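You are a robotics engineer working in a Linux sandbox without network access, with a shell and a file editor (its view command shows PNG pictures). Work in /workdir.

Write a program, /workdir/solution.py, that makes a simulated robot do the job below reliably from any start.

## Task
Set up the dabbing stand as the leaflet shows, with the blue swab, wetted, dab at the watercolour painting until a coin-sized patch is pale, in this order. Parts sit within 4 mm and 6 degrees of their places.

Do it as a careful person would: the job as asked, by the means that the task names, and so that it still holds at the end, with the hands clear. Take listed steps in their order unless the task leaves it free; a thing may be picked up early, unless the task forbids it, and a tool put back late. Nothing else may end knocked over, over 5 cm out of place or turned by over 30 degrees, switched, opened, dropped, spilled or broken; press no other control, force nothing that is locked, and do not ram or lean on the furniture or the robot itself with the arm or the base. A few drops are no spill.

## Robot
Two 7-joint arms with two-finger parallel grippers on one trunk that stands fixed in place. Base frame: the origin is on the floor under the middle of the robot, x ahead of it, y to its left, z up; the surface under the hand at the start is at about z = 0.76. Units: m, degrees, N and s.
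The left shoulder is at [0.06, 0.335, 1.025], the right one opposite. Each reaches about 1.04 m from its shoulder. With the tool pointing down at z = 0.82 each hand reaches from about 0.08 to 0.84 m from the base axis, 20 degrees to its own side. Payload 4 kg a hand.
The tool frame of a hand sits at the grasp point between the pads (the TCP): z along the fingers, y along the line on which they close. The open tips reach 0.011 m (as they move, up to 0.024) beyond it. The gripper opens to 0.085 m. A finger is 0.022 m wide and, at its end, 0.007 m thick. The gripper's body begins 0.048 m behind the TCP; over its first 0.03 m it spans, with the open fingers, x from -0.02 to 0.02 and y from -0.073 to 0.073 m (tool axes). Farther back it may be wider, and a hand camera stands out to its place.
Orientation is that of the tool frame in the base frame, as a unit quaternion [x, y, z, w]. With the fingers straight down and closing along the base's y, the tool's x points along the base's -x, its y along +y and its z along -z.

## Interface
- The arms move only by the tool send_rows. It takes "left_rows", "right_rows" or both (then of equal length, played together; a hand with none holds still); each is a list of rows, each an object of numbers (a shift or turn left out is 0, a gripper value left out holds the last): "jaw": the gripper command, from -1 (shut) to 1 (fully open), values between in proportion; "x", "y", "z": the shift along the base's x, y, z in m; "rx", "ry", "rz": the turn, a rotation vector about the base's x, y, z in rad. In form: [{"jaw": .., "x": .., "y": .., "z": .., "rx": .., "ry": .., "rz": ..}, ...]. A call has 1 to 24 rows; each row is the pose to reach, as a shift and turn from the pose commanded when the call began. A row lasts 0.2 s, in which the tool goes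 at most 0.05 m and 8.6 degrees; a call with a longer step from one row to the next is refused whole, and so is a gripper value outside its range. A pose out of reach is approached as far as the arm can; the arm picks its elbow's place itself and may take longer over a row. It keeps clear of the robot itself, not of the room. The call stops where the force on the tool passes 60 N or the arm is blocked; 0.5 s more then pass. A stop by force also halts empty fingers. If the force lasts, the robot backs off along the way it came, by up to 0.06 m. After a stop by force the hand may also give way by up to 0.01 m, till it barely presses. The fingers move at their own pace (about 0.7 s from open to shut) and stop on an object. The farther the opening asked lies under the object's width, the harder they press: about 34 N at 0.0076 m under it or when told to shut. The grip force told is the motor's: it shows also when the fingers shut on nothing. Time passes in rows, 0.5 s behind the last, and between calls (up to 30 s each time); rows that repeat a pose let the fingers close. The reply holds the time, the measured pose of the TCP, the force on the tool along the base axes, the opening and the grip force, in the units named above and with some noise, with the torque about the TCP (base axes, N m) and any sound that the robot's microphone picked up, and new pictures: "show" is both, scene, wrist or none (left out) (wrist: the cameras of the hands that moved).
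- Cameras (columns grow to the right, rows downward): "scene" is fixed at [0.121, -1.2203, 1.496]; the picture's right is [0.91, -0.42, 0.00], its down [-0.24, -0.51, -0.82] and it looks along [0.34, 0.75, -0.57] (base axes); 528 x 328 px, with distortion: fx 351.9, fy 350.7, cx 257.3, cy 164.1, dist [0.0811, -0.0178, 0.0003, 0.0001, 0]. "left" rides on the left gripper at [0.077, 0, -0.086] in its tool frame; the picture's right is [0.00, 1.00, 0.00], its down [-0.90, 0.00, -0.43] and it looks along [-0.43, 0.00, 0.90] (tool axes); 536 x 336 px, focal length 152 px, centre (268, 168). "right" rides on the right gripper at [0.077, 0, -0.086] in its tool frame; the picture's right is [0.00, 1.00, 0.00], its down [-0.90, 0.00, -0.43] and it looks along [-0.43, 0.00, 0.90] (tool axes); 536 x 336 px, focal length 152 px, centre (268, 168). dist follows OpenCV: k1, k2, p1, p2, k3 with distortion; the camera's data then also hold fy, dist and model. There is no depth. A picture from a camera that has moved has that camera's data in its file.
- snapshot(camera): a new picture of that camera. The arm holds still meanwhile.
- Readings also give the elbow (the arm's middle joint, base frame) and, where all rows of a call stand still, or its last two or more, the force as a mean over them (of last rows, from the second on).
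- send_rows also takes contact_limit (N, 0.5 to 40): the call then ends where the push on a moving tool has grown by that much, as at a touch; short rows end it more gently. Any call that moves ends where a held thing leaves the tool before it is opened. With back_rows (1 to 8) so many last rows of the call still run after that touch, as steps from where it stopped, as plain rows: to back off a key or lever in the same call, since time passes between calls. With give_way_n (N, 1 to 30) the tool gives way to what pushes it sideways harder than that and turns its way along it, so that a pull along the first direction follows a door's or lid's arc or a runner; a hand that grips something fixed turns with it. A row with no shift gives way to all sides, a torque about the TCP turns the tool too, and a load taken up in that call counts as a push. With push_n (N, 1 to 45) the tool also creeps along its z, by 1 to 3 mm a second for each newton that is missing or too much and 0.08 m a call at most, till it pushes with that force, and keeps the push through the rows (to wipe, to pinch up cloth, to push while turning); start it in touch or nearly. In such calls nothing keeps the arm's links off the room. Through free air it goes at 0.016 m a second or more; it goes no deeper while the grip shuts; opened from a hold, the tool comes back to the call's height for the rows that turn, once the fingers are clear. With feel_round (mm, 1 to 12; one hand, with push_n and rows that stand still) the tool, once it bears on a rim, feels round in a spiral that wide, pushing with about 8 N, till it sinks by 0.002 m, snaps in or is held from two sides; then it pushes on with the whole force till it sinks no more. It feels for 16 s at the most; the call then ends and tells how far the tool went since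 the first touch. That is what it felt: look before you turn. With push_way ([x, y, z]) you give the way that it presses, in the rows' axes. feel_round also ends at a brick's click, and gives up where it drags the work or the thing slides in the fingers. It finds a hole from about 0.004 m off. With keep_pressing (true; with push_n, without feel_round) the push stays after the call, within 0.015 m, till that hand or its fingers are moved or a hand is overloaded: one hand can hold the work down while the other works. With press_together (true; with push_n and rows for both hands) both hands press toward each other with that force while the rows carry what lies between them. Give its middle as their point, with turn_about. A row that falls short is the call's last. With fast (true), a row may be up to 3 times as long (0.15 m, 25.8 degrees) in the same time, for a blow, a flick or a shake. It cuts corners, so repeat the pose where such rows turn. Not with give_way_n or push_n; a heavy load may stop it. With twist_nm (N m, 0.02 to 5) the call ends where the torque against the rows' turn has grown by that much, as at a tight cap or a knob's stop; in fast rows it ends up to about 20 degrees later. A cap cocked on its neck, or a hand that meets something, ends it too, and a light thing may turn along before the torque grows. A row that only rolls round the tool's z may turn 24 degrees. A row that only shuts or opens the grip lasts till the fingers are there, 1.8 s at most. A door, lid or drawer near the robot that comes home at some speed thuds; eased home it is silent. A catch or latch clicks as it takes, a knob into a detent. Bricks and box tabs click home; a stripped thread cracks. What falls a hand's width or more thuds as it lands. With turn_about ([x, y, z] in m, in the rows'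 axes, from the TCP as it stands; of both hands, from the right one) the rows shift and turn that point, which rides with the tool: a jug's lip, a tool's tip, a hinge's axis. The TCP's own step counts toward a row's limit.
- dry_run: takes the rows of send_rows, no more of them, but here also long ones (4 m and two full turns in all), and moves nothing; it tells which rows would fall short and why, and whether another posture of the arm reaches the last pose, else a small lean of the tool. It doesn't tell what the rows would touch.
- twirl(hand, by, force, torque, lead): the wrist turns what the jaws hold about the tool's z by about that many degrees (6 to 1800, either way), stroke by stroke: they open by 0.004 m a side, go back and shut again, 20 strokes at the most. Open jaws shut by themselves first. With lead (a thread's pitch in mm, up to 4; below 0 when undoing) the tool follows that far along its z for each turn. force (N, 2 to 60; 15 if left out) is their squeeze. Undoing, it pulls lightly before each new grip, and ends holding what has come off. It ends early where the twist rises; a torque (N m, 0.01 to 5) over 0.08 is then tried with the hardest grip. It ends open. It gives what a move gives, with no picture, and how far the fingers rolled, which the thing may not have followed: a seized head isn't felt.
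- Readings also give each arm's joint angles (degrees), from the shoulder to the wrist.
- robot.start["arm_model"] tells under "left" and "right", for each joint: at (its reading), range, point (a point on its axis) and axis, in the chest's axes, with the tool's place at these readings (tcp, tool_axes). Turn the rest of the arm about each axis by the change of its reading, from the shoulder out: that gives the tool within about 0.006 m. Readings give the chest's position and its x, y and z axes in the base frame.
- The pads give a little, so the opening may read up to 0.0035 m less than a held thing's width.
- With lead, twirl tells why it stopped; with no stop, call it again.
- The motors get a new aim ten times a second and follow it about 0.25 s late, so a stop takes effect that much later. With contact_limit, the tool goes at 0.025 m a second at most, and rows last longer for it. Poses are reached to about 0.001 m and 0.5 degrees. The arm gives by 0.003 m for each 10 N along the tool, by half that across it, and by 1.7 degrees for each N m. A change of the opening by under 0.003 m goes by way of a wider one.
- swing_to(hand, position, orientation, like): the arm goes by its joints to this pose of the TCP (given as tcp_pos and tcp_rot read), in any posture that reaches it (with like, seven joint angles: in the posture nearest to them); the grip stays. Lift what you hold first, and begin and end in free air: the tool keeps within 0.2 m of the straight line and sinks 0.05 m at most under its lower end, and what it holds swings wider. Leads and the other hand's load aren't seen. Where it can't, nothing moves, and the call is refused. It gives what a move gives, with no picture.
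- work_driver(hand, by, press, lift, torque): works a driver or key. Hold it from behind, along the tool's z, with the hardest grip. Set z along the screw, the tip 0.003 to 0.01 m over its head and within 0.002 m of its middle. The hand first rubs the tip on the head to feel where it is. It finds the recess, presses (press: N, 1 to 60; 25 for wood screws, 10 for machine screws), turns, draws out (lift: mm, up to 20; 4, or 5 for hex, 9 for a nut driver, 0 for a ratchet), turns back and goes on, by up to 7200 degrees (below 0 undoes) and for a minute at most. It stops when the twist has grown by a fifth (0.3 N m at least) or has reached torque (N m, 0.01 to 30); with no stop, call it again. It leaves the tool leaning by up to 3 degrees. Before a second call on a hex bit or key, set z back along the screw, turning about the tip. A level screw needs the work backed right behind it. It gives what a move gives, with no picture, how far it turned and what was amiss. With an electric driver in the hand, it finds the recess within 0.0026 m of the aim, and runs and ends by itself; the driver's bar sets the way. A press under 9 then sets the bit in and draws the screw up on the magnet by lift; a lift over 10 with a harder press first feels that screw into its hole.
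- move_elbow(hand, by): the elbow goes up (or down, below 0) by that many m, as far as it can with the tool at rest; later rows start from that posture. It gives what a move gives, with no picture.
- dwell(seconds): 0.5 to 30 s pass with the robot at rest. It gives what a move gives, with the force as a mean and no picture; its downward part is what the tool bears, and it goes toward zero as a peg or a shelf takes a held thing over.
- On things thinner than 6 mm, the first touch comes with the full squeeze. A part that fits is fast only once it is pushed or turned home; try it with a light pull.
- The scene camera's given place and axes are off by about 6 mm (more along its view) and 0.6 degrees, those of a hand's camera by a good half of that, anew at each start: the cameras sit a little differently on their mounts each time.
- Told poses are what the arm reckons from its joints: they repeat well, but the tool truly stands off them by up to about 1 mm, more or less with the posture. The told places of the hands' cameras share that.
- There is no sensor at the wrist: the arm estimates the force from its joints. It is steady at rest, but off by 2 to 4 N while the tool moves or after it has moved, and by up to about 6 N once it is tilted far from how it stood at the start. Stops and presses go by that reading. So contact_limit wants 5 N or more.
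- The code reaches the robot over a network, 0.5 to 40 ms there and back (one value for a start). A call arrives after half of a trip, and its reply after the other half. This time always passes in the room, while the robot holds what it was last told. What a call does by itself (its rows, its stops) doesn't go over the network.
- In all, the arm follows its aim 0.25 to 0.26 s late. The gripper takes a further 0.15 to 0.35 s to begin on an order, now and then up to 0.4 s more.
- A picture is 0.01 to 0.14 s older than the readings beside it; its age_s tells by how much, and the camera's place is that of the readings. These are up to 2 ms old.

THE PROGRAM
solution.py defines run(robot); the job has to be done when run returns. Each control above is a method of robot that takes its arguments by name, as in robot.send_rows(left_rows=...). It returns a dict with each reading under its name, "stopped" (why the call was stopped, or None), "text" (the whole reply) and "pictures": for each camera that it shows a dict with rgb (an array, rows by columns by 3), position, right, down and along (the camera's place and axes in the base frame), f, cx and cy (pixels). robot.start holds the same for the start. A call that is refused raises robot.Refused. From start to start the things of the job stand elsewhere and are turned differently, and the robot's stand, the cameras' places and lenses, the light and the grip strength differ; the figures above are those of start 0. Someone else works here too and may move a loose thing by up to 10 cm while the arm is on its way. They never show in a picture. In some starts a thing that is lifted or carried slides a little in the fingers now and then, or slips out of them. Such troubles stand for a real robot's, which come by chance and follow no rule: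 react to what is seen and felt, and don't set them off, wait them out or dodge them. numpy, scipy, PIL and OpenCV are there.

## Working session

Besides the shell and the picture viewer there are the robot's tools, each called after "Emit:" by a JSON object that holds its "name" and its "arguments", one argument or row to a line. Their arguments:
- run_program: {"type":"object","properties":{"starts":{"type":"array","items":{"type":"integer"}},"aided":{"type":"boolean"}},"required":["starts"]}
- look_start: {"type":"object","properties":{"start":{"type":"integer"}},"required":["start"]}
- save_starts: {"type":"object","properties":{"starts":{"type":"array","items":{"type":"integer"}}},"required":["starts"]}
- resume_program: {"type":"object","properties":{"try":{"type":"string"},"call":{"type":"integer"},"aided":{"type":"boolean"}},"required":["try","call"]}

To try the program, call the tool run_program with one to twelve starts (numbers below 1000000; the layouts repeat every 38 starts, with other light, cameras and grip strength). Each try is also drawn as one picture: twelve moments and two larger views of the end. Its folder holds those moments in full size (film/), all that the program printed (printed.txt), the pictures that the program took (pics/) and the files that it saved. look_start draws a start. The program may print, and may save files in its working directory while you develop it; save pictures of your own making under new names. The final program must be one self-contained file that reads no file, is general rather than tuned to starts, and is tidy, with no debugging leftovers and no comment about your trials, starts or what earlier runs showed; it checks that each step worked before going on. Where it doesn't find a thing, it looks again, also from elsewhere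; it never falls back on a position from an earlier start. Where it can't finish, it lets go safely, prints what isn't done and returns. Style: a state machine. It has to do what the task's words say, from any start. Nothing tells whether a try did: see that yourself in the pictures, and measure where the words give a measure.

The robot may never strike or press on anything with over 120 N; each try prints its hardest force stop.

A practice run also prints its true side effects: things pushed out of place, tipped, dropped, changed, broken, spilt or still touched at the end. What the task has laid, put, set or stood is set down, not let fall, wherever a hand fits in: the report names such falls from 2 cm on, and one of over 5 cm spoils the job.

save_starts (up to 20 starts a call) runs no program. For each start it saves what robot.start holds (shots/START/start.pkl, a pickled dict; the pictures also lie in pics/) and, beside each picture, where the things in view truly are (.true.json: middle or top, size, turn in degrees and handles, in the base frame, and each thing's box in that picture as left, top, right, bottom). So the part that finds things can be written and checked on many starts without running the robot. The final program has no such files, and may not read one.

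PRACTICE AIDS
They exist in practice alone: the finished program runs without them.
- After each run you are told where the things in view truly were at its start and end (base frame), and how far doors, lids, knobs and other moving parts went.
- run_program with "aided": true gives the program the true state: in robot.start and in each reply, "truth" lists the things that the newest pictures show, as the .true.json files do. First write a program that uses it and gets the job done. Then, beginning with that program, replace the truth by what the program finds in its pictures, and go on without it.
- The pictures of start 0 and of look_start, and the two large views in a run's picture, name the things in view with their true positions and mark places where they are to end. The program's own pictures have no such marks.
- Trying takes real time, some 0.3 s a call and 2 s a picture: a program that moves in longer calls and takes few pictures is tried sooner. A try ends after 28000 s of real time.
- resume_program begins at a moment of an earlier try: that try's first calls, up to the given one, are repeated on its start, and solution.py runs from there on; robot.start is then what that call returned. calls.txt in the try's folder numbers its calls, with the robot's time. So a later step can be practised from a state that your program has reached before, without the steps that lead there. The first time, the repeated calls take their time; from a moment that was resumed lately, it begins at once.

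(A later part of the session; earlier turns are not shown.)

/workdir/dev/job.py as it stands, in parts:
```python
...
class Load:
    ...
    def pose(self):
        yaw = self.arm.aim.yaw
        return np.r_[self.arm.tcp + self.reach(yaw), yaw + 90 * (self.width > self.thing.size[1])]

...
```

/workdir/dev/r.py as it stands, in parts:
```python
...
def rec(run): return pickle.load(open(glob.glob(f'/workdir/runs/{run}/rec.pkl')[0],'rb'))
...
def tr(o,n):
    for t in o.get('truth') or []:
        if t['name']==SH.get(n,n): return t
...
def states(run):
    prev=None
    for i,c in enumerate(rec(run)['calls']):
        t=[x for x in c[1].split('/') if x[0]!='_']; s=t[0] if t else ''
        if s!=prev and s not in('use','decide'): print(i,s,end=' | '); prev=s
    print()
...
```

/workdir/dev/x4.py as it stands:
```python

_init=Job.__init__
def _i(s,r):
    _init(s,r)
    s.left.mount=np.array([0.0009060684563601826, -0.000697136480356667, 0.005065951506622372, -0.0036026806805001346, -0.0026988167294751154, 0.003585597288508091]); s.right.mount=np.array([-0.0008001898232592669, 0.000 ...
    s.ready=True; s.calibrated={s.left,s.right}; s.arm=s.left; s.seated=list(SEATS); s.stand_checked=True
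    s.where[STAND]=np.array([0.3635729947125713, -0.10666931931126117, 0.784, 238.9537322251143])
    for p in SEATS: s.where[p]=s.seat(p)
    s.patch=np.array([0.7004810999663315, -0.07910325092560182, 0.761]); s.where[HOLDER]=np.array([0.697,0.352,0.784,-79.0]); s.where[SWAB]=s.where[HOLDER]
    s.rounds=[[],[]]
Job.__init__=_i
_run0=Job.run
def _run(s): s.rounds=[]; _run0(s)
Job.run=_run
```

```bash
cd /workdir/dev; grep "STAND\]=" x4.py; python3 - <<'E'
from r import *
states('031_start7610')
R=rec('031_start7610')
print([(c,round(pose[3],1),round(m,2),round(v,2)) for c,fn,name,nv,pose,m,v in R['fits'] if name=='stand'][:24])
last=None
for t,o,c in R['log']:
    T=tr(o,'swab')
    if T:
        k=(T['centre'],T.get('tilt'),T.get('yaw'))
        if k!=last: print(c,t[-34:],k)
        last=k
R=rec('030_start7610')
print([(c,round(pose[3],1),round(m,2),round(v,2)) for c,fn,name,nv,pose,m,v in R['fits'] if name=='stand' and c>9])
E
python3 r.py 031_start7610 15 34 | grep -v "fit \|dry\|withdraw\|go_home\|find_swab" | cut -c1-140
```

```text
    s.where[STAND]=np.array([0.3635729947125713, -0.10666931931126117, 0.784, 238.9537322251143])
0  | 1 get_ready | 10 swab_in_holder | 12 recover_swab | 36 set_swab_down | 44 recover_swab | 64 set_swab_down | 74 recover_swab | 94 return_swab | 104 check_stand | 108 pick_part | 117 seat_part | 176 give_up | 182 finish | 
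[(5, np.float64(70.0), 0.15, 0.31), (5, np.float64(66.2), 0.14, 0.21), (5, np.float64(249.7), 0.15, 0.3), (5, np.float64(246.2), 0.13, 0.23), (5, np.float64(59.1), 1.0, 0.3), (5, np.float64(59.1), 1.0, 0.3), (5, np.float64(239.1), 1.0, 0.31), (5, np.float64(239.1), 1.0, 0.31), (5, np.float64(179.1), 0.67, 0.38), (5, np.float64(179.0), 0.61, 0.41), (5, np.float64(359.1), 0.66, 0.39), (5, np.float64(359.0), 0.61, 0.41), (9, np.float64(58.9), 1.0, 0.41), (9, np.float64(58.9), 1.0, 0.41), (9, np.float64(238.9), 1.0, 0.4), (9, np.float64(238.9), 1.0, 0.4), (9, np.float64(-1.3), 0.6, 0.27), (9, np.float64(-1.1), 0.29, 0.29), (9, np.float64(178.8), 0.56, 0.26), (9, np.float64(178.9), 0.36, 0.28), (105, np.float64(58.9), 1.0, 0.43), (105, np.float64(58.9), 1.0, 0.43), (106, np.float64(59.0), 1.0, 0.38), (106, np.float64(59.0), 1.0, 0.38)]
0 _run_module_as_main/_run_code ([0.651, 0.344, 0.777], 112, -98.0)
45 ecover_swab/find_swab/look_at/look ([0.502, 0.317, 0.762], 90, -72.0)
66 code/set_swab_down/carry_swab/look ([0.485, 0.053, 0.881], 0, 47.0)
75 ecover_swab/find_swab/look_at/look ([0.486, 0.053, 0.797], 0, 47.0)
95 n_code/return_swab/carry_swab/look ([0.697, 0.351, 0.883], 0, 11.0)
100 as_main/_run_code/return_swab/look ([0.698, 0.352, 0.803], 0, 11.0)
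[(12, np.float64(238.6), 0.77, 1.0), (12, np.float64(238.6), 0.78, 1.0), (12, np.float64(58.6), 0.66, 1.0), (12, np.float64(58.6), 0.65, 1.0), (12, np.float64(238.6), 0.77, 1.0), (12, np.float64(238.6), 0.77, 1.0), (16, np.float64(238.9), 0.68, 0.81), (22, np.float64(239.2), 0.71, 1.0), (22, np.float64(239.2), 0.7, 1.0), (22, np.float64(59.2), 0.65, 1.0), (22, np.float64(59.2), 0.64, 1.0), (22, np.float64(239.2), 0.7, 1.0), (22, np.float64(239.2), 0.7, 1.0), (26, np.float64(239.0), 0.58, 0.93), (60, np.float64(238.9), 1.0, 0.4), (60, np.float64(238.9), 1.0, 0.4), (207, np.float64(239.0), 1.0, 0.39), (207, np.float64(239.0), 1.0, 0.39)]
27 snapshot
29 723s recover_swab/look l [0.6431 0.3429 0.8663] y11 t20.9 w0.0603 F [ 1. -0. -0.]   
30 725s recover_swab/close_on_swab/go l [0.6431 0.3434 0.8207] y11 t20.9 w0.0203 F [-0.  0. -1.] {'contact_limit': 8}  
31 728s recover_swab/close_on_swab/go l [0.6438 0.3433 0.7917] y11 t20.9 w0.0203 F [1. 0. 0.] {'contact_limit': 6}  
32 730s recover_swab/close_on_swab/grip l [0.6438 0.3433 0.7917] y11 t20.9 w0.0023 F [ 1.  1. -0.] {'contact_limit': 40}  
33 732s recover_swab/go l [0.6432 0.3435 0.8665] y11 t20.9 w0.0023 F [ 1.  1. -1.]   
34 734s recover_swab/go l [0.6432 0.3428 0.95  ] y11 t0.0 w0.0023 F [ 1.  0. -0.]   
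```

```bash
cd /workdir/dev; ls -la; wc -l vis.py motion.py job.py; cat mk.sh; cat ed.py
```

```text
total 968
drwxr-xr-x 2 agent agent  4096 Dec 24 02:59 .
drwxr-xr-x 8 agent agent  4096 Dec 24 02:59 ..
-rw-r--r-- 1 agent agent  4448 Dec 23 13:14 a1.py
-rw-r--r-- 1 agent agent  1217 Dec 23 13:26 a2.py
-rw-r--r-- 1 agent agent   880 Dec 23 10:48 cmp.py
-rw-r--r-- 1 agent agent  1310 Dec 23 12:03 cmp2.py
-rw-r--r-- 1 agent agent   606 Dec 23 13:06 cmp3.py
-rw-r--r-- 1 agent agent   891 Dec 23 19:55 ds.py
-rw-r--r-- 1 agent agent  1616 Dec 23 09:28 e1.py
-rw-r--r-- 1 agent agent  1980 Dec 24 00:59 e10.py
-rw-r--r-- 1 agent agent  5748 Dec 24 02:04 e11.py
-rw-r--r-- 1 agent agent  1888 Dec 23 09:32 e2.py
-rw-r--r-- 1 agent agent  1685 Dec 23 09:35 e3.py
-rw-r--r-- 1 agent agent   871 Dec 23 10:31 e4.py
-rw-r--r-- 1 agent agent   346 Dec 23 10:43 e5.py
-rw-r--r-- 1 agent agent   463 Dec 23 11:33 e6.py
-rw-r--r-- 1 agent agent  1274 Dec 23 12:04 e7.py
-rw-r--r-- 1 agent agent  1986 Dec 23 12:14 e8.py
-rw-r--r-- 1 agent agent  2600 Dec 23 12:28 e9.py
-rw-r--r-- 1 agent agent   165 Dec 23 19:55 ed.py
-rw-r--r-- 1 agent agent 70555 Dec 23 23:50 final_027.py
-rw-r--r-- 1 agent agent 71062 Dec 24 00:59 final_029.py
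-rw-r--r-- 1 agent agent 39648 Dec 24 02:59 job.py
-rw-r--r-- 1 agent agent 31036 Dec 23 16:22 job_019.py
-rw-r--r-- 1 agent agent 36375 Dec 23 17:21 job_021.py
-rw-r--r-- 1 agent agent 36872 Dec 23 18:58 job_023.py
-rw-r--r-- 1 agent agent 38640 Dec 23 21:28 job_025.py
-rw-r--r-- 1 agent agent 39021 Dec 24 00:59 job_027.py
-rw-r--r-- 1 agent agent 38895 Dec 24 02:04 job_029.py
-rw-r--r-- 1 agent agent   115 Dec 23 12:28 keys.py
-rwxr-xr-x 1 agent agent   388 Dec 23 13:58 mk.sh
-rw-r--r-- 1 agent agent  7917 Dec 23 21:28 motion.py
-rw-r--r-- 1 agent agent  7839 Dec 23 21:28 motion_025.py
-rw-r--r-- 1 agent agent  7917 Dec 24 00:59 motion_027.py
-rw-r--r-- 1 agent agent  2557 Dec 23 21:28 p1.py
-rw-r--r-- 1 agent agent  3525 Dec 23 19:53 r.py
-rw-r--r-- 1 agent agent   574 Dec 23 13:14 rec.py
-rw-r--r-- 1 agent agent   400 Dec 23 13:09 t1.py
-rw-r--r-- 1 agent agent  1851 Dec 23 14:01 t10.py
-rw-r--r-- 1 agent agent  1396 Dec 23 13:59 t11.py
-rw-r--r-- 1 agent agent  1247 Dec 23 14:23 t12.py
-rw-r--r-- 1 agent agent   472 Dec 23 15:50 t13.py
-rw-r--r-- 1 agent agent  1449 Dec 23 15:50 t14.py
-rw-r--r-- 1 agent agent  1725 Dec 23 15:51 t15.py
-rw-r--r-- 1 agent agent   950 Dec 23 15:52 t16.py
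-rw-r--r-- 1 agent agent  1153 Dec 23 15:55 t17.py
-rw-r--r-- 1 agent agent  1643 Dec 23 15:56 t18.py
-rw-r--r-- 1 agent agent   936 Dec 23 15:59 t19.py
-rw-r--r-- 1 agent agent  2498 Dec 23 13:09 t2.py
-rw-r--r-- 1 agent agent  1404 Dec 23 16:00 t20.py
-rw-r--r-- 1 agent agent  2616 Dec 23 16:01 t21.py
-rw-r--r-- 1 agent agent   670 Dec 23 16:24 t22.py
-rw-r--r-- 1 agent agent   556 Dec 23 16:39 t23.py
-rw-r--r-- 1 agent agent   901 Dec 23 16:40 t24.py
-rw-r--r-- 1 agent agent  1224 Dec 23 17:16 t25.py
-rw-r--r-- 1 agent agent  1134 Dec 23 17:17 t26.py
-rw-r--r-- 1 agent agent   636 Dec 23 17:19 t27.py
-rw-r--r-- 1 agent agent   978 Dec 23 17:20 t28.py
-rw-r--r-- 1 agent agent   810 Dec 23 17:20 t29.py
-rw-r--r-- 1 agent agent   612 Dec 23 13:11 t3.py
-rw-r--r-- 1 agent agent   902 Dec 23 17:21 t30.py
-rw-r--r-- 1 agent agent   931 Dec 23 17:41 t31.py
-rw-r--r-- 1 agent agent  1276 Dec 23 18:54 t32.py
-rw-r--r-- 1 agent agent  1127 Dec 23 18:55 t33.py
-rw-r--r-- 1 agent agent   971 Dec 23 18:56 t34.py
-rw-r--r-- 1 agent agent  1613 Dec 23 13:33 t4.py
-rw-r--r-- 1 agent agent   832 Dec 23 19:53 t40.py
-rw-r--r-- 1 agent agent  1140 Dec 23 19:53 t41.py
-rw-r--r-- 1 agent agent   637 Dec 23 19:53 t42.py
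-rw-r--r-- 1 agent agent  1950 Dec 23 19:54 t43.py
-rw-r--r-- 1 agent agent   544 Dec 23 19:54 t44.py
-rw-r--r-- 1 agent agent  2113 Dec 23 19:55 t45.py
-rw-r--r-- 1 agent agent   502 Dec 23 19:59 t46.py
-rw-r--r-- 1 agent agent   832 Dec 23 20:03 t47.py
-rw-r--r-- 1 agent agent   821 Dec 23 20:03 t48.py
-rw-r--r-- 1 agent agent  1293 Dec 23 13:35 t5.py
-rw-r--r-- 1 agent agent  1296 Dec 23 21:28 t50.py
-rw-r--r-- 1 agent agent   610 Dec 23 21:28 t51.py
-rw-r--r-- 1 agent agent   592 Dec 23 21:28 t52.py
-rw-r--r-- 1 agent agent   746 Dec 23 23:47 t53.py
-rw-r--r-- 1 agent agent   934 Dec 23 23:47 t54.py
-rw-r--r-- 1 agent agent   995 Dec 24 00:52 t55.py
-rw-r--r-- 1 agent agent   657 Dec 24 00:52 t56.py
-rw-r--r-- 1 agent agent  1091 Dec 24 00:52 t57.py
-rw-r--r-- 1 agent agent   925 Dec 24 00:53 t58.py
-rw-r--r-- 1 agent agent   505 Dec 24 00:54 t59.py
-rw-r--r-- 1 agent agent  2046 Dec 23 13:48 t6.py
-rw-r--r-- 1 agent agent   623 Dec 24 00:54 t60.py
-rw-r--r-- 1 agent agent   496 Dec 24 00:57 t61.py
-rw-r--r-- 1 agent agent  2099 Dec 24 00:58 t62.py
-rw-r--r-- 1 agent agent  1092 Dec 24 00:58 t63.py
-rw-r--r-- 1 agent agent  1156 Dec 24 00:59 t64.py
-rw-r--r-- 1 agent agent  1203 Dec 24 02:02 t65.py
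-rw-r--r-- 1 agent agent   377 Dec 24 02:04 t66.py
-rw-r--r-- 1 agent agent  1495 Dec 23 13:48 t7.py
-rw-r--r-- 1 agent agent  1488 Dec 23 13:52 t8.py
-rw-r--r-- 1 agent agent   399 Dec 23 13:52 t9.py
-rw-r--r-- 1 agent agent  1642 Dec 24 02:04 tail.py
-rw-r--r-- 1 agent agent  1753 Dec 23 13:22 u.py
-rw-r--r-- 1 agent agent 24324 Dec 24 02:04 vis.py
-rw-r--r-- 1 agent agent 20264 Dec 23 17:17 vis_021.py
-rw-r--r-- 1 agent agent 22627 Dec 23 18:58 vis_023.py
-rw-r--r-- 1 agent agent 23622 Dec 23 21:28 vis_025.py
-rw-r--r-- 1 agent agent 23617 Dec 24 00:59 vis_027.py
-rw-r--r-- 1 agent agent 24250 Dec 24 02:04 vis_029.py
-rw-r--r-- 1 agent agent  1857 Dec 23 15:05 x1.py
-rw-r--r-- 1 agent agent  1997 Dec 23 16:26 x2.py
-rw-r--r-- 1 agent agent  1565 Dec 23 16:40 x3.py
-rw-r--r-- 1 agent agent   880 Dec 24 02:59 x4.py
-rw-r--r-- 1 agent agent  2241 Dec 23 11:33 xdab.py
-rw-r--r-- 1 agent agent  2178 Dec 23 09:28 xlib.py
-rw-r--r-- 1 agent agent   615 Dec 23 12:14 xlib2.py
  552 vis.py
  174 motion.py
  780 job.py
 1506 total
#!/bin/bash
# mk.sh final | dev [STOP_AT] [extra.py]
cd /workdir/dev
if [ "$1" = final ]; then cat vis.py motion.py job.py > ../solution.py
else cat vis.py motion.py job.py tail.py $3 > ../solution.py; [ -n "$2" ] && sed -i "s/^STOP_AT=None/STOP_AT='$2'/" ../solution.py; fi
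python3 -c "import sys;sys.path.insert(0,'/workdir');sys.dont_write_bytecode=True;import solution" && echo built
def sub(path, pairs):
    s=open(path).read()
    for a,b in pairs:
        assert s.count(a)==1,(s.count(a),a)
        s=s.replace(a,b)
    open(path,'w').write(s)
```

```bash
cd /workdir/dev; cat job.py
```

```text
# ---------------------------------------------------------------- the job

CARRY_HEIGHT = TABLE + 0.075    # of the foot of what is carried: over the cups in the stand
FINGER_ROOM = 0.020             # by which the fingers open wider than a part

# Places to look from: x, y toward the arm's own side, z, yaw toward that side, tilt.
NEAR_LOOKOUTS = ((0.40, 0.22, 1.06, 0, 0), (0.46, 0.04, 1.06, 20, 0), (0.34, 0.42, 1.08, 45, 0))
FAR_LOOKOUTS = ((0.56, 0.20, 1.08, 0, 15), (0.56, 0.02, 1.06, 0, 15), (0.48, 0.42, 1.10, 30, 15))

SWAB_TILT = 35.0        # the fingers slant across the swab, so that they hold its stick alone
CROSSWISE = 90.0        # their slant to a swab that can't be reached in that way
SWAB_ROOM = 0.02        # how wide they open round it
SWAB_HOLD = 0.0364      # from its foot to where they cross it
SWAB_BITES = {SWAB_TILT: 0.004, CROSSWISE: 0.008}       # how far their tips reach past it
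DAB_PITCH, PATCH_RADIUS = 0.00305, 0.0135
DAB_DEPTH, DAB_LIFT = 0.0005, 0.004
PALE = 0.45             # the share of the colour that has to be gone
COIN = 0.022            # the least width of the pale patch
MAP_CELL = 0.001
PEEP = 0.064            # how wide the fingers stand while the camera looks at the patch between them


def dab_rounds():
    """Seven interleaved rounds of dabs that together cover the patch evenly, as offsets from its middle."""
    rounds = [[] for _ in range(7)]
    for i in range(-6, 7):
        for j in range(-6, 7):
            offset = DAB_PITCH * (i * heading(0) + j * heading(60))
            if np.linalg.norm(offset) < PATCH_RADIUS:
                rounds[(i + 3 * j) % 7].append(offset)
    return [short_tour(offsets, PATCH_RADIUS * heading(137 * k)) for k, offsets in enumerate(rounds)]


def swab_grasp(foot, axis, yaw, slant=SWAB_TILT):
    """The stance that takes a swab with this foot and axis, and the swab's axes with x toward the fingertips."""
    lean = math.atan2(axis @ heading(yaw), axis[2])
    axes = about_z(yaw) @ turn([0, lean, 0])
    crossing = Stance(foot + SWAB_HOLD * axes[:, 2], yaw, slant - math.degrees(lean))
    return crossing.backed(tip_reach(0) - SWAB_BITES[slant]), axes


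def short_tour(points, start):
    rest, tour = list(points), [start]
    while rest:
        tour.append(rest.pop(int(np.argmin([apart(point, tour[-1]) for point in rest]))))
    return tour[1:]


@dataclass
class Load:
    """What a hand holds."""
    arm: Arm
    thing: Thing
    width: float
    taken: Stance           # where the hand closed on it
    offset: np.ndarray      # from the TCP to a part's top or the swab's foot, in the axes of the hand's heading
    tilt: float             # of the hand, at which the thing is upright
    yaw: float = 0.0        # of the hand, for setting a part in
    fit_for_dabbing: bool = False
    pattern: np.ndarray = None      # how the camera saw it at first
    slide: float = 0.0

    @property
    def is_held(self):
        return abs(self.arm.opening - self.width) < min(0.0025, self.width / 2)

    @property
    def pose(self):
        yaw = self.arm.aim.yaw
        return np.r_[self.arm.tcp + self.reach(yaw), yaw + 90 * (self.width > self.thing.size[1])]

    def reach(self, yaw):
        return about_z(yaw) @ self.offset - self.slide * UP

    def stance_for(self, place, yaw):
        return Stance(place - self.reach(yaw), yaw, self.tilt)

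    def bears_on(self, height):
        """Learns how far down the swab's foot is, from its touching something of this height."""
        self.offset[2] += height - self.pose[2]

    def check(self):
        if not self.is_held:
            raise Setback(f"the {self.thing.name} is no longer held")

    def watch(self, view):
        """Notes how far the thing has slid down in the fingers since they closed on it."""
        self.check()
        slides, pose = np.arange(-0.002, 0.02, 0.0005), self.pose
        if self.thing is SWAB:
            slide = swab_slide(view, pose[:3] + self.slide * UP)
            self.slide = slide if abs(slide - self.slide) > 0.003 else self.slide
            return
        likeness = [self.pattern @ rim_pattern(view, self.thing, pose + [0, 0, self.slide - each, 0])
                    for each in slides]
        if max(likeness) > 0.3:
            self.slide = slides[np.argmax(likeness)]


class Job:
    """A state machine: each state does one step, checks it, and returns the next state."""

    def __init__(self, robot):
        self.robot = robot
        self.left, self.right = Arm(robot, "left"), Arm(robot, "right")
        self.arm = None         # the arm at work; the other one is parked
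        self.ready = False
        self.where = {}         # the swab is listed only while it is lost, with the place to search round
        self.mistaken = []
        self.calibrated = set()
        self.seated = []
        self.stand_checked = False
        self.load = None
        self.overview = None    # of the table, from before a fallen swab was picked up
        self.patch = self.patch_stance = self.patch_before = None
        self.rounds = dab_rounds()
        self.touch_ups = 0
        self.swab_used = self.pale = False
        self.setbacks = Counter()

    def run(self):
        state, visits = self.get_ready, Counter()
        while state:
            visits[state.__name__] += 1
            if state != self.decide and visits[state.__name__] > 40:
                state = self.give_up
            try:
                state = state()
            except (Setback, self.robot.Refused) as trouble:
                print(f"{state.__name__}: {trouble}")
                self.setbacks[state.__name__, len(self.seated)] += 1
                state = self.decide if self.failures(state) <= 9 else self.give_up

    # ---- shared steps

    def failures(self, state):
        """How often this state has failed at the present stage of the job."""
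        return self.setbacks[state.__name__, len(self.seated)]

    def use(self, arm):
        """Parks the other arm and brings this one home."""
        if self.arm not in (None, arm):
            self.arm.withdraw(self.arm.parked)
        self.arm = arm
        arm.go_home()
        return arm

    def seat(self, part, stand=None):
        stand = self.where[STAND] if stand is None else stand
        return np.r_[placed(np.r_[SEATS[part], part.height - SEAT_DEPTH], stand), stand[3]]

    def look_for(self, thing, arms, lookouts):
        """Looks from one place after the other till the thing shows."""
        for k in range(len(lookouts)):
            x, y, z, yaw, tilt = lookouts[(k + sum(other is thing for other, _ in self.mistaken)) % len(lookouts)]
            for arm in arms:
                view = self.use(arm).look(Stance(np.array([x, y * arm.side, z]), yaw * arm.side, tilt))
                self.note(view, [thing])
                if thing in self.where:
                    return
        self.mistaken.clear()
        raise Setback(f"the {thing.name} is nowhere to be seen")

    def note(self, view, things, scores=None):
        """Keeps the best sighting of each thing within reach of the hands."""
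        scores = {} if scores is None else scores
        for thing in things:
            for score, pose in search(view, thing, view.place + 0.1 * heading(0), 0.45, most=10):
                if thing is STAND:
                    result = self.fit_stand(view, pose, (0, 180))
                    score, pose = result.merit, result.pose
                elif thing is not PAINTING:
                    score *= fit_rough(view, thing, pose, reaches=(3, 1.5)).match ** 2
                far = min(apart(pose, arm.shoulder) for arm in (self.left, self.right))
                in_reach = pose[0] > 0.235 and far < (0.74 if thing in SEATS else 0.9)
                known = any(other is thing and apart(pose, place) < 0.025 for other, place in self.mistaken)
                if in_reach and not known and score > scores.get(thing, 0):
                    scores[thing], self.where[thing] = score, pose

    def forget(self, thing):
        self.mistaken.append((thing, self.where.pop(thing)))
        raise Setback(f"the {thing.name} isn't where it seemed to be")

    def fit_stand(self, view, pose, flips=(0,)):
        fits = []
        for flip, reaches in itertools.product(flips, ((8, 4, 2, 1.5), (2, 1.5))):
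            guess = pose + [0, 0, 0, flip]
            clear = view.without(part.bulk(self.seat(part, guess)) for part in self.seated)
            height = 0 if self.arm in self.calibrated else 0.003
            fits.append(fit([clear], STAND, guess, (0.02, height, 8), reaches))
        return max(fits, key=lambda result: result.match)

    def watch_stand(self, view):
        """Measures the stand anew, also where it was moved; tells how far that is from where it was."""
        known = self.where[STAND]
        result = self.fit_stand(view, known)
        if result.match < 0.8:
            others = [self.fit_stand(view, pose, (0, 180)) for _, pose in search(view, STAND, known, 0.14)]
            result = max([result] + others, key=lambda each: each.merit)
        if not result.good:
            raise Setback("the stand isn't where it was")
        self.where[STAND] = np.r_[result.pose[:2], TABLE + STAND.height, result.pose[3]]
        return apart(known, result.pose)

    def is_seat(self, part, pose):
        seat = self.seat(part)
        square_on = part.is_round or abs(wrapped(pose[3] - seat[3], 180)) < 5
        return square_on and np.linalg.norm(pose[:3] - seat[:3]) < 0.004

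    def sits(self, view, part):
        result, rise = fit_part([view], part, self.seat(part), 0)
        return result.good and not rise.any() and self.is_seat(part, result.pose)

    # ---- states: getting ready

    def decide(self):
        load = self.load
        if load:
            load.arm.follow([load.arm.aim], contact_limit=40)
            if not load.is_held:
                print(f"The {load.thing.name} has left the fingers.")
                self.where[load.thing] = np.r_[at_height(load.pose, TABLE + load.thing.height), load.pose[3]]
                self.load = None
        if not self.ready:
            return self.get_ready
        if self.load and self.load.thing in SEATS:
            return self.seat_part
        if self.load and not self.load.fit_for_dabbing:
            return self.set_swab_down
        if self.load:
            return self.wet_swab if self.rounds and self.stand_checked else self.return_swab
        if len(self.calibrated) < 2:
            return self.calibrate
        if len(self.seated) < len(SEATS):
            return self.pick_part
        if not self.stand_checked:
            return self.check_stand
        if self.patch is None:
            return self.choose_patch
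        if not self.rounds and not self.pale and self.touch_ups <= 3:
            return self.check_patch
        if SWAB in self.where:
            return self.recover_swab
        return self.take_swab if self.rounds else self.finish

    def get_ready(self):
        scores = {}
        for arm in (self.left, self.right):
            arm.withdraw(arm.home)
        for arm in (self.left, self.right):
            self.use(arm)
            self.note(arm.look(arm.home.at(1.06), opening=0.085), [STAND, *SEATS], scores)
        self.ready = True
        return self.decide

    def calibrate(self):
        """Finds how a hand's camera truly sits, from views of the stand with the hand turned round."""
        arm = self.left if self.right in self.calibrated else self.right
        if STAND not in self.where:
            self.look_for(STAND, (self.right, self.left), NEAR_LOOKOUTS)
        self.use(arm)
        views = []
        for twist, height, along in ((15, 0.20, 0), (15, 0.115, 0.07), (15, 0.115, -0.07), (100, 0.14, 0),
                                     (180, 0.115, 0)):
            place = at_height(placed(along * heading(0), self.where[STAND]), TABLE + height)
            views.append(arm.look(arm.within_reach(Stance(place, arm.yaw_at(place, twist)))))
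            if len(views) == 1:
                try:
                    self.watch_stand(views[0])
                except Setback:
                    self.forget(STAND)
        result = fit(views, STAND, self.where[STAND], (0.02, 0, 8), (12, 6, 3, 1.5), arm.mount)
        if result.match < 0.55:
            raise Setback("the views of the stand don't agree")
        arm.mount = result.mount
        self.where[STAND] = np.r_[result.pose[:2], TABLE + STAND.height, result.pose[3]]
        self.calibrated.add(arm)
        return self.decide

    # ---- states: setting up the stand

    def crowding(self, stance, opening, apart_from=None):
        """By how much the hand comes too near the stand and the parts."""
        half, tip = opening / 2, tip_reach(opening)
        sections = ((0.011, half, 0), (0.011, half + 0.008, 0), (0.014, half + 0.015, 0.02), (0.02, half + 0.028, 0.04),
                    (0.04, 0.04, 0.1), (0.04, 0.04, 0.14))
        points = np.vstack([box_corners((-x, 0, x), (-y, y), (tip - z,)) for x, y, z in sections]
                           + [box_corners((0.06, 0.095), (-0.02, 0.02), (-0.075,))])
        points = stance.place + points @ stance.axes.T
        gaps = [0.012]
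        for thing, pose in self.where.items():
            if thing not in (apart_from, SWAB):
                beside = thing.beyond((points - pose[:3]) @ about_z(pose[3]))
                gaps.append(np.maximum(beside, 3 * (points[:, 2] - pose[2])).min())
        return 0.012 - min(gaps)

    def grasp_stance(self, part, pose, yaw, tilt):
        quarters = 0 if part.is_round else round((yaw - pose[3]) / 90)
        width = part.size[0 if quarters % 2 else 1]
        tips = pose[:3] - UP * (part.grip_depth - 0.011 * abs(math.sin(math.radians(tilt))))
        return Stance(tips, yaw, tilt).backed(tip_reach(width)), width

    def plan_grasp(self, arm, part, pose, rise):
        """The yaw to take the part with, the yaw to set it in with, and the hand's tilt.

        On a cocked part the fingers close along the way it rises, which squares it.
        """
        def choices(target, tilt):
            for yaw in target[3] + np.arange(-720, 721, 15 if part.is_round else 90):
                stance, width = self.grasp_stance(part, target, yaw, tilt)
                if 5 <= arm.twist_of(stance) <= 230 and 0.246 < arm.stretch(stance) < 0.725:
                    camera = stance.place + 0.077 * stance.axes[:, 0]
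                    yield stance, width, (abs(arm.twist_of(stance) - 50) / 2 + 2000 * max(0.23 - camera[0], 0)
                                          + 15000 * self.crowding(stance, width + FINGER_ROOM, part))

        options = []
        for tilt in (0.0, -12.0):
            puts = list(choices(self.seat(part), tilt))
            for take, width, cost in choices(pose, tilt):
                cost += 10 * abs(tilt) + 600 * width + 300 * abs(rise @ heading(take.yaw))
                fitting = [(cost + more + abs(put.yaw - take.yaw) / 4, take, put)
< truncated lines 322-498 >
... holder)
        return standing_swab([aside, behind], holder[:3] - HOLE_DEPTH * UP)

    def take_swab(self):
        arm, swab = self.left, self.swab_in_holder()
        if swab is None:
            self.where[SWAB] = self.where[HOLDER]
            raise Setback("the swab isn't in its holder")
        self.close_on_swab(*swab, arm.aim.yaw)
        arm.go(arm.aim.shifted(0.03 * UP), step=0.008)
        return self.decide

    def close_on_swab(self, foot, axis, yaw, slant=SWAB_TILT):
        """Brings the fingers round the stick, as far as there is room for them, and takes it."""
        arm = self.arm
        take, axes = swab_grasp(foot, axis, yaw, slant)
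        if arm.go(take.shifted(0.03 * UP), step=0.012, opening=SWAB_ROOM, contact_limit=8):
            arm.go(take.shifted(arm.lag), step=0.004, contact_limit=6)
            arm.grip(0.0)
        offset = (foot - arm.tcp) @ axes * [1, 0, 1]
        full_grip = slant == SWAB_TILT and (take.place - arm.tcp) @ axes[:, 0] < 0.003
        load = Load(arm, SWAB, STICK, arm.aim, offset, slant, fit_for_dabbing=full_grip and arm is self.left)
        if not load.is_held:
            arm.grip(SWAB_ROOM)
            arm.go(arm.aim.shifted(0.06 * UP))
            raise Setback("the fingers didn't close on the swab's stick")
        self.load = load

    def find_swab(self):
        """Looks round where the swab was lost; returns its middle and axis, and the views of it."""
        lost = self.where[SWAB]
        arm = self.use(min((self.left, self.right), key=lambda each: apart(lost, each.shoulder)))

        def look_at(place, twist, back=0.0):
            yaw = arm.yaw_at(place, twist)
            place = np.clip(at_height(place, TABLE + 0.12), (0.36, -0.3, 0), (0.8, 0.6, 1))
            return arm.look(arm.within_reach(Stance(place, yaw, 25)).shifted(-back * heading(yaw)), opening=0.085)

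        sightings, failures = [], self.failures(self.recover_swab)
        for reach, bearing in [(0, 0)] + [(0.1 + 0.1 * (failures % 3), 60 * k + 25 * failures) for k in range(6)]:
            place = lost[:3] + reach * heading(bearing)
            view = look_at(place, 30).without(each[1] + box_corners(*[(-0.015, 0.015)] * 3) for each in sightings)
            score, middle, _ = sight_swab(view, place, 0.2)
            if score > 0.12:
                rough = view.behind(middle, TABLE + 0.02)
                views = [look_at(rough, 5), look_at(rough, 45, 0.06), look_at(rough, 85)]
                sightings.append((*locate_swab(views, rough), views))
                if sightings[-1][0] > 0.4:
                    break
        if not any(each[0] > 0.22 for each in sightings):
            raise Setback("the swab is nowhere to be seen")
        _, middle, axis, views = max(sightings, key=lambda each: each[0])
        return middle, settled(axis), views

    def plan_swab_grasp(self, middle, axis):
        """Brings out an arm that can take the swab; returns its way there, the held swab's axis, and the slant."""
        change_hands = self.failures(self.recover_swab) % 3 == 2 and abs(axis[2]) < 0.9
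        arms = (self.right, self.left) if change_hands else (self.left, self.right)
        for slant, arm in itertools.product((SWAB_TILT, CROSSWISE), arms):
            options = []
            for top, twist in itertools.product((axis, -axis), range(0, 261, 5)):
                yaw = arm.yaw_at(middle, twist)
                skew = top @ heading(yaw + 90)
                upper = unit(top - skew * heading(yaw + 90))
                take, _ = swab_grasp(middle - SWAB.height / 2 * upper, upper, yaw, slant)
                folded = take.axes[:, 2] @ unit(take.wrist - arm.shoulder) < -0.55
                if abs(skew) < 0.4 and -62 < take.tilt < 40 and 0.26 < arm.stretch(take) < 0.72 and not folded:
                    options.append((abs(skew) + abs(arm.stretch(take) - 0.55) + abs(twist - 100) / 1000
                                    + 50 * self.crowding(take.shifted(0.009 * UP), SWAB_ROOM), take, upper))
            if options:
                self.overview = self.use(arm).view()
            for _, take, upper in sorted(options, key=lambda option: option[0])[:20]:
                path = [arm.within_reach(Stance(at_height(take.place, FREE_HEIGHT), take.yaw, tilt))
                        for tilt in (0, take.tilt)] + [take.shifted(0.075 * UP)]
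                if arm.can_pass([*path, take, replace(take, tilt=take.tilt - 5)]):
                    return path, upper, slant
        raise Setback("the swab lies where no hand can take it")

    def recover_swab(self):
        """Picks up a swab that has fallen, if it can with the fingers at the same slant to it as ever."""
        if HOLDER in self.where and apart(self.where[SWAB], self.where[HOLDER]) < 0.04 and self.swab_in_holder():
            del self.where[SWAB]
            return self.decide
        middle, axis, views = self.find_swab()
        path, upper, slant = self.plan_swab_grasp(middle, axis)
        arm = self.arm
        _, middle, _ = refine_swab([*views, arm.look(*path, opening=0.06)], middle, axis)
        self.close_on_swab(middle - SWAB.height / 2 * upper, upper, arm.aim.yaw, slant)
        del self.where[SWAB]
        arm.go(arm.aim.at(path[-1].place[2]), step=0.015)
        arm.go(*path[1::-1])
        if self.load.fit_for_dabbing:
            arm.go_home()
        return self.decide

    def set_swab_down(self):
        """Stands the swab on bare table for the left hand to take it with a full grip, or lays it there."""
        arm, load = self.arm, self.load
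        reach = 0.64 if load.tilt == CROSSWISE else 0.8
        if self.overview is None:
            self.overview = self.use(arm).view()
        places = np.array([0.5, 0.25, TABLE]) + square(0.25, 0.004)
        own, left = (np.linalg.norm((places - each.shoulder)[..., :2], axis=-1) for each in (arm, self.left))
        cost = clutter(self.overview, places, 18) + ramp(own - reach, 0, 0.08) + ramp(abs(left - 0.52), 0.08, 0.3)
        spot = places[np.unravel_index(cost.argmin(), cost.shape)]
        if load.tilt == CROSSWISE:
            down = Stance(spot, arm.yaw_at(spot, 20)).backed(tip_reach(0))
            arm.go(arm.risen(), down.at(FREE_HEIGHT))
        else:
            self.carry_swab(spot, TABLE)
            down = load.stance_for(spot + 0.002 * UP, arm.aim.yaw)
        arm.go(down.shifted(0.015 * UP))
        arm.go(down.shifted(arm.lag), step=0.003, contact_limit=6)
        arm.grip(SWAB_ROOM)
        self.load, self.where[SWAB] = None, spot
        arm.go(arm.aim.backed(0.06), step=0.02)
        return self.decide

    def carry_swab(self, goal, lowest):
        """Brings the swab's foot over the goal, with a yaw at which the arm can also lower it there."""
        arm, load = self.arm, self.load
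        height = CARRY_HEIGHT + 0.01
        risen = arm.aim.at(max(arm.aim.place[2], load.stance_for(height * UP, 0).place[2]))

        def awkwardness(stance):
            low = stance.shifted((lowest - height) * UP)
            return (abs(arm.twist_of(stance) - 15) + 3000 * max(0.33 - arm.stretch(low), 0)
                    + 3000 * max(0.2 - low.wrist[0], 0) + 3000 * max(arm.stretch(stance) - 0.71, 0))

        stances = [load.stance_for(at_height(goal, height), arm.yaw_at(goal, twist)) for twist in range(-10, 140, 10)]
        for stance in sorted(stances, key=awkwardness):
            if arm.can_pass([risen, stance, stance.shifted((lowest - height) * UP)]):
                return load.watch(arm.look(risen, stance))
        arm.go_home()
        raise Setback("the swab can't be brought there")

    def wet_swab(self):
        """Rinses a used swab in the yellow cup, and wets it in the blue one."""
        arm = self.arm
        for cup, plunges in ((YELLOW_CUP, 2), (BLUE_CUP, 1))[not self.swab_used:]:
            seat = self.seat(cup)
            floor = seat[2] - cup.height
            self.carry_swab(seat, floor + 0.02)
            result = fit([arm.view()], cup, seat, (0.01, 0, 0), (4, 2, 1.5))
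            if result.match < 0.45 or apart(result.pose, seat) > 0.006:
                self.stand_checked = False
                raise Setback(f"the {cup.name} isn't where it was")
            over = arm.aim
            deep = self.load.stance_for(at_height(seat, floor + 0.02), over.yaw)
            stir, drained = 0.011 * deep.axes[:, 1], deep.shifted(0.023 * UP)
            plunge = [deep, deep, deep.shifted(stir), deep.shifted(-stir), deep, drained, drained]
            arm.follow([drained] + plunge * plunges + [drained, over])
        return self.dab

    def feel_paper(self, spot):
        """Lowers the swab in small steps till the hand sinks no more; returns the stance where it just touches."""
        arm, load = self.arm, self.load
        start = load.stance_for(spot + 0.002 * UP, arm.aim.yaw)
        arm.go(start.shifted(0.012 * UP))
        if not arm.go(start, step=0.002, contact_limit=7):
            load.bears_on(spot[2])
            arm.go(arm.aim.shifted(0.02 * UP))
            raise Setback("the swab met the paper early")
        heights = [arm.tcp[2]]
        while len(heights) < 4 or heights[-4] - heights[-1] > 0.00045:
            if len(heights) > 30:
                raise Setback("the swab doesn't meet the paper")
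            arm.follow([arm.aim.shifted(-0.00025 * UP), arm.aim.shifted(-0.0005 * UP)])
            heights.append(arm.tcp[2])
        load.bears_on(spot[2])
        return start.at(heights[-1])

    def dab(self):
        """One round of light, straight dabs; the swab moves sideways only while it is lifted."""
        arm, offsets = self.arm, self.rounds[0]
        self.carry_swab(self.patch + offsets[0], self.patch[2] - 0.004)
        self.swab_used = True
        middle = self.feel_paper(self.patch + offsets[0]).shifted(-offsets[0])
        arm.follow([middle.shifted(offsets.pop(0) + DAB_LIFT * UP)] * 2)
        profile = (DAB_LIFT, DAB_LIFT, 0.0008, -DAB_DEPTH, -DAB_DEPTH, 0.001, DAB_LIFT, DAB_LIFT)
        while offsets:
            batch, offsets[:] = offsets[:3], offsets[3:]
            if not arm.follow([middle.shifted(offset + z * UP) for offset in batch for z in profile], contact_limit=9):
                break
        early = bool(arm.reply["stopped"])
        if not offsets:
            self.rounds.pop(0)
        arm.go(arm.aim.shifted(0.02 * UP))
        if early or not self.load.is_held:
            raise Setback("a dab did not go as it should")
        return self.decide

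    def check_patch(self):
        """Compares the patch with how it looked before, and plans more dabs where colour is left."""
        arm = self.use(self.right)
        places = square(0.08, MAP_CELL)
        radius = np.linalg.norm(places, axis=-1)
        view = arm.look(self.patch_stance.at(TABLE + 0.13), self.patch_stance, opening=PEEP)
        left = pigment(view, self.patch + places) / np.maximum(self.patch_before, 0.05)
        untouched = np.median(left[(radius > 0.02) & (radius < 0.026)])
        if untouched < 0.5:
            raise Setback("the painting doesn't show as it did before")
        gone = 1 - left / untouched
        pale = (gone > PALE) & (radius < 0.02)
        width = 2 * MAP_CELL * math.sqrt(pale.sum() / math.pi)
        middle = places[pale].mean(0) if width > COIN / 2 else np.zeros(3)
        core = np.linalg.norm(places - middle, axis=-1) < COIN / 2 - 0.001
        self.pale = width >= COIN and pale[core].mean() > 0.95
        print(f"The pale patch is {1000 * width:.0f} mm wide; {gone[core].mean():.0%} of its colour is gone.")
        self.touch_ups += 1
        if not self.pale and self.touch_ups <= 3:
            for offsets in dab_rounds():
                self.rounds.append([offset for offset in offsets if np.linalg.norm(offset) < COIN / 2 and
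                                    gone[np.linalg.norm(places - middle - offset, axis=-1) < 0.002].mean() < PALE])
            coloured = [offset for offsets in self.rounds for offset in offsets]
            self.rounds = [short_tour(coloured[k:k + 8], middle) for k in range(0, len(coloured), 8)]
        return self.decide

    def return_swab(self):
        """Stands the swab in its holder; if it bears on the holder's top, feels round for the hole."""
        arm, load = self.arm, self.load
        if HOLDER not in self.where:
            self.look_for(HOLDER, (arm,), FAR_LOOKOUTS)
        known = self.where[HOLDER]
        self.carry_swab(known, TABLE)
        seen = self.sight_holder(arm.view())
        if apart(seen, known) > 0.004:
            self.where[HOLDER] = seen
            raise Setback("the holder has been moved")
        floor = known[:3] - HOLE_DEPTH * UP
        goal = load.stance_for(floor, arm.aim.yaw)
        arm.go(goal.shifted((HOLE_DEPTH + 0.012) * UP))
        arm.go(goal.shifted((HOLE_DEPTH + 0.004) * UP), step=0.003, contact_limit=7)
        arm.go(goal.shifted(arm.lag + 0.0005 * UP), step=0.002, contact_limit=6)
        on_top = goal.place[2] + HOLE_DEPTH - 0.007
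        if arm.tcp[2] > on_top:
            arm.follow([arm.aim] * 3, push_n=6, feel_round=4, push_way=[0, 0, -1])
        load.check()
        if arm.tcp[2] > on_top:
            arm.go(arm.aim.shifted(0.03 * UP))
            self.where[HOLDER] = self.sight_holder(arm.look(arm.aim.shifted(0.03 * UP)))
            raise Setback("the swab doesn't go into its holder")
        arm.grip(0.04)
        self.load, self.stand_checked = None, False
        if standing_swab([arm.look(arm.aim.backed(0.06), step=0.02)], floor) is None:
            self.where[SWAB] = known
        return self.decide

    # ---- states: ending

    def give_up(self):
        """Sets down what is held, where it was taken."""
        if self.load:
            arm, load = self.load.arm, self.load
            try:
                if arm is not self.arm:
                    self.use(arm)
                arm.withdraw(arm.within_reach(load.taken.at(TABLE + 0.16)))
                arm.go(load.taken.shifted(0.05 * UP))
                arm.go(load.taken.shifted(-0.005 * UP), step=0.003, contact_limit=7)
                arm.grip(max(load.width + 0.012, 0.03))
                self.load = None
            except (Setback, self.robot.Refused) as trouble:
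                print(f"Not done: setting down what is held ({trouble}).")
        return self.finish

    def finish(self):
        try:
            if self.arm:
                self.arm.withdraw(self.arm.parked)
        except (Setback, self.robot.Refused) as trouble:
            print(f"Not done: parking the hand ({trouble}).")
        undone = [f"the {part.name} isn't in the stand" for part in SEATS if part not in self.seated]
        if not self.pale:
            undone.append("no pale patch of a coin's size has been seen")
        if SWAB in self.where:
            undone.append("the swab isn't back in its holder")
        print("Not done: " + "; ".join(undone) + "." if undone else "The job is done.")
        return None


def run(robot):
    Job(robot).run()
```

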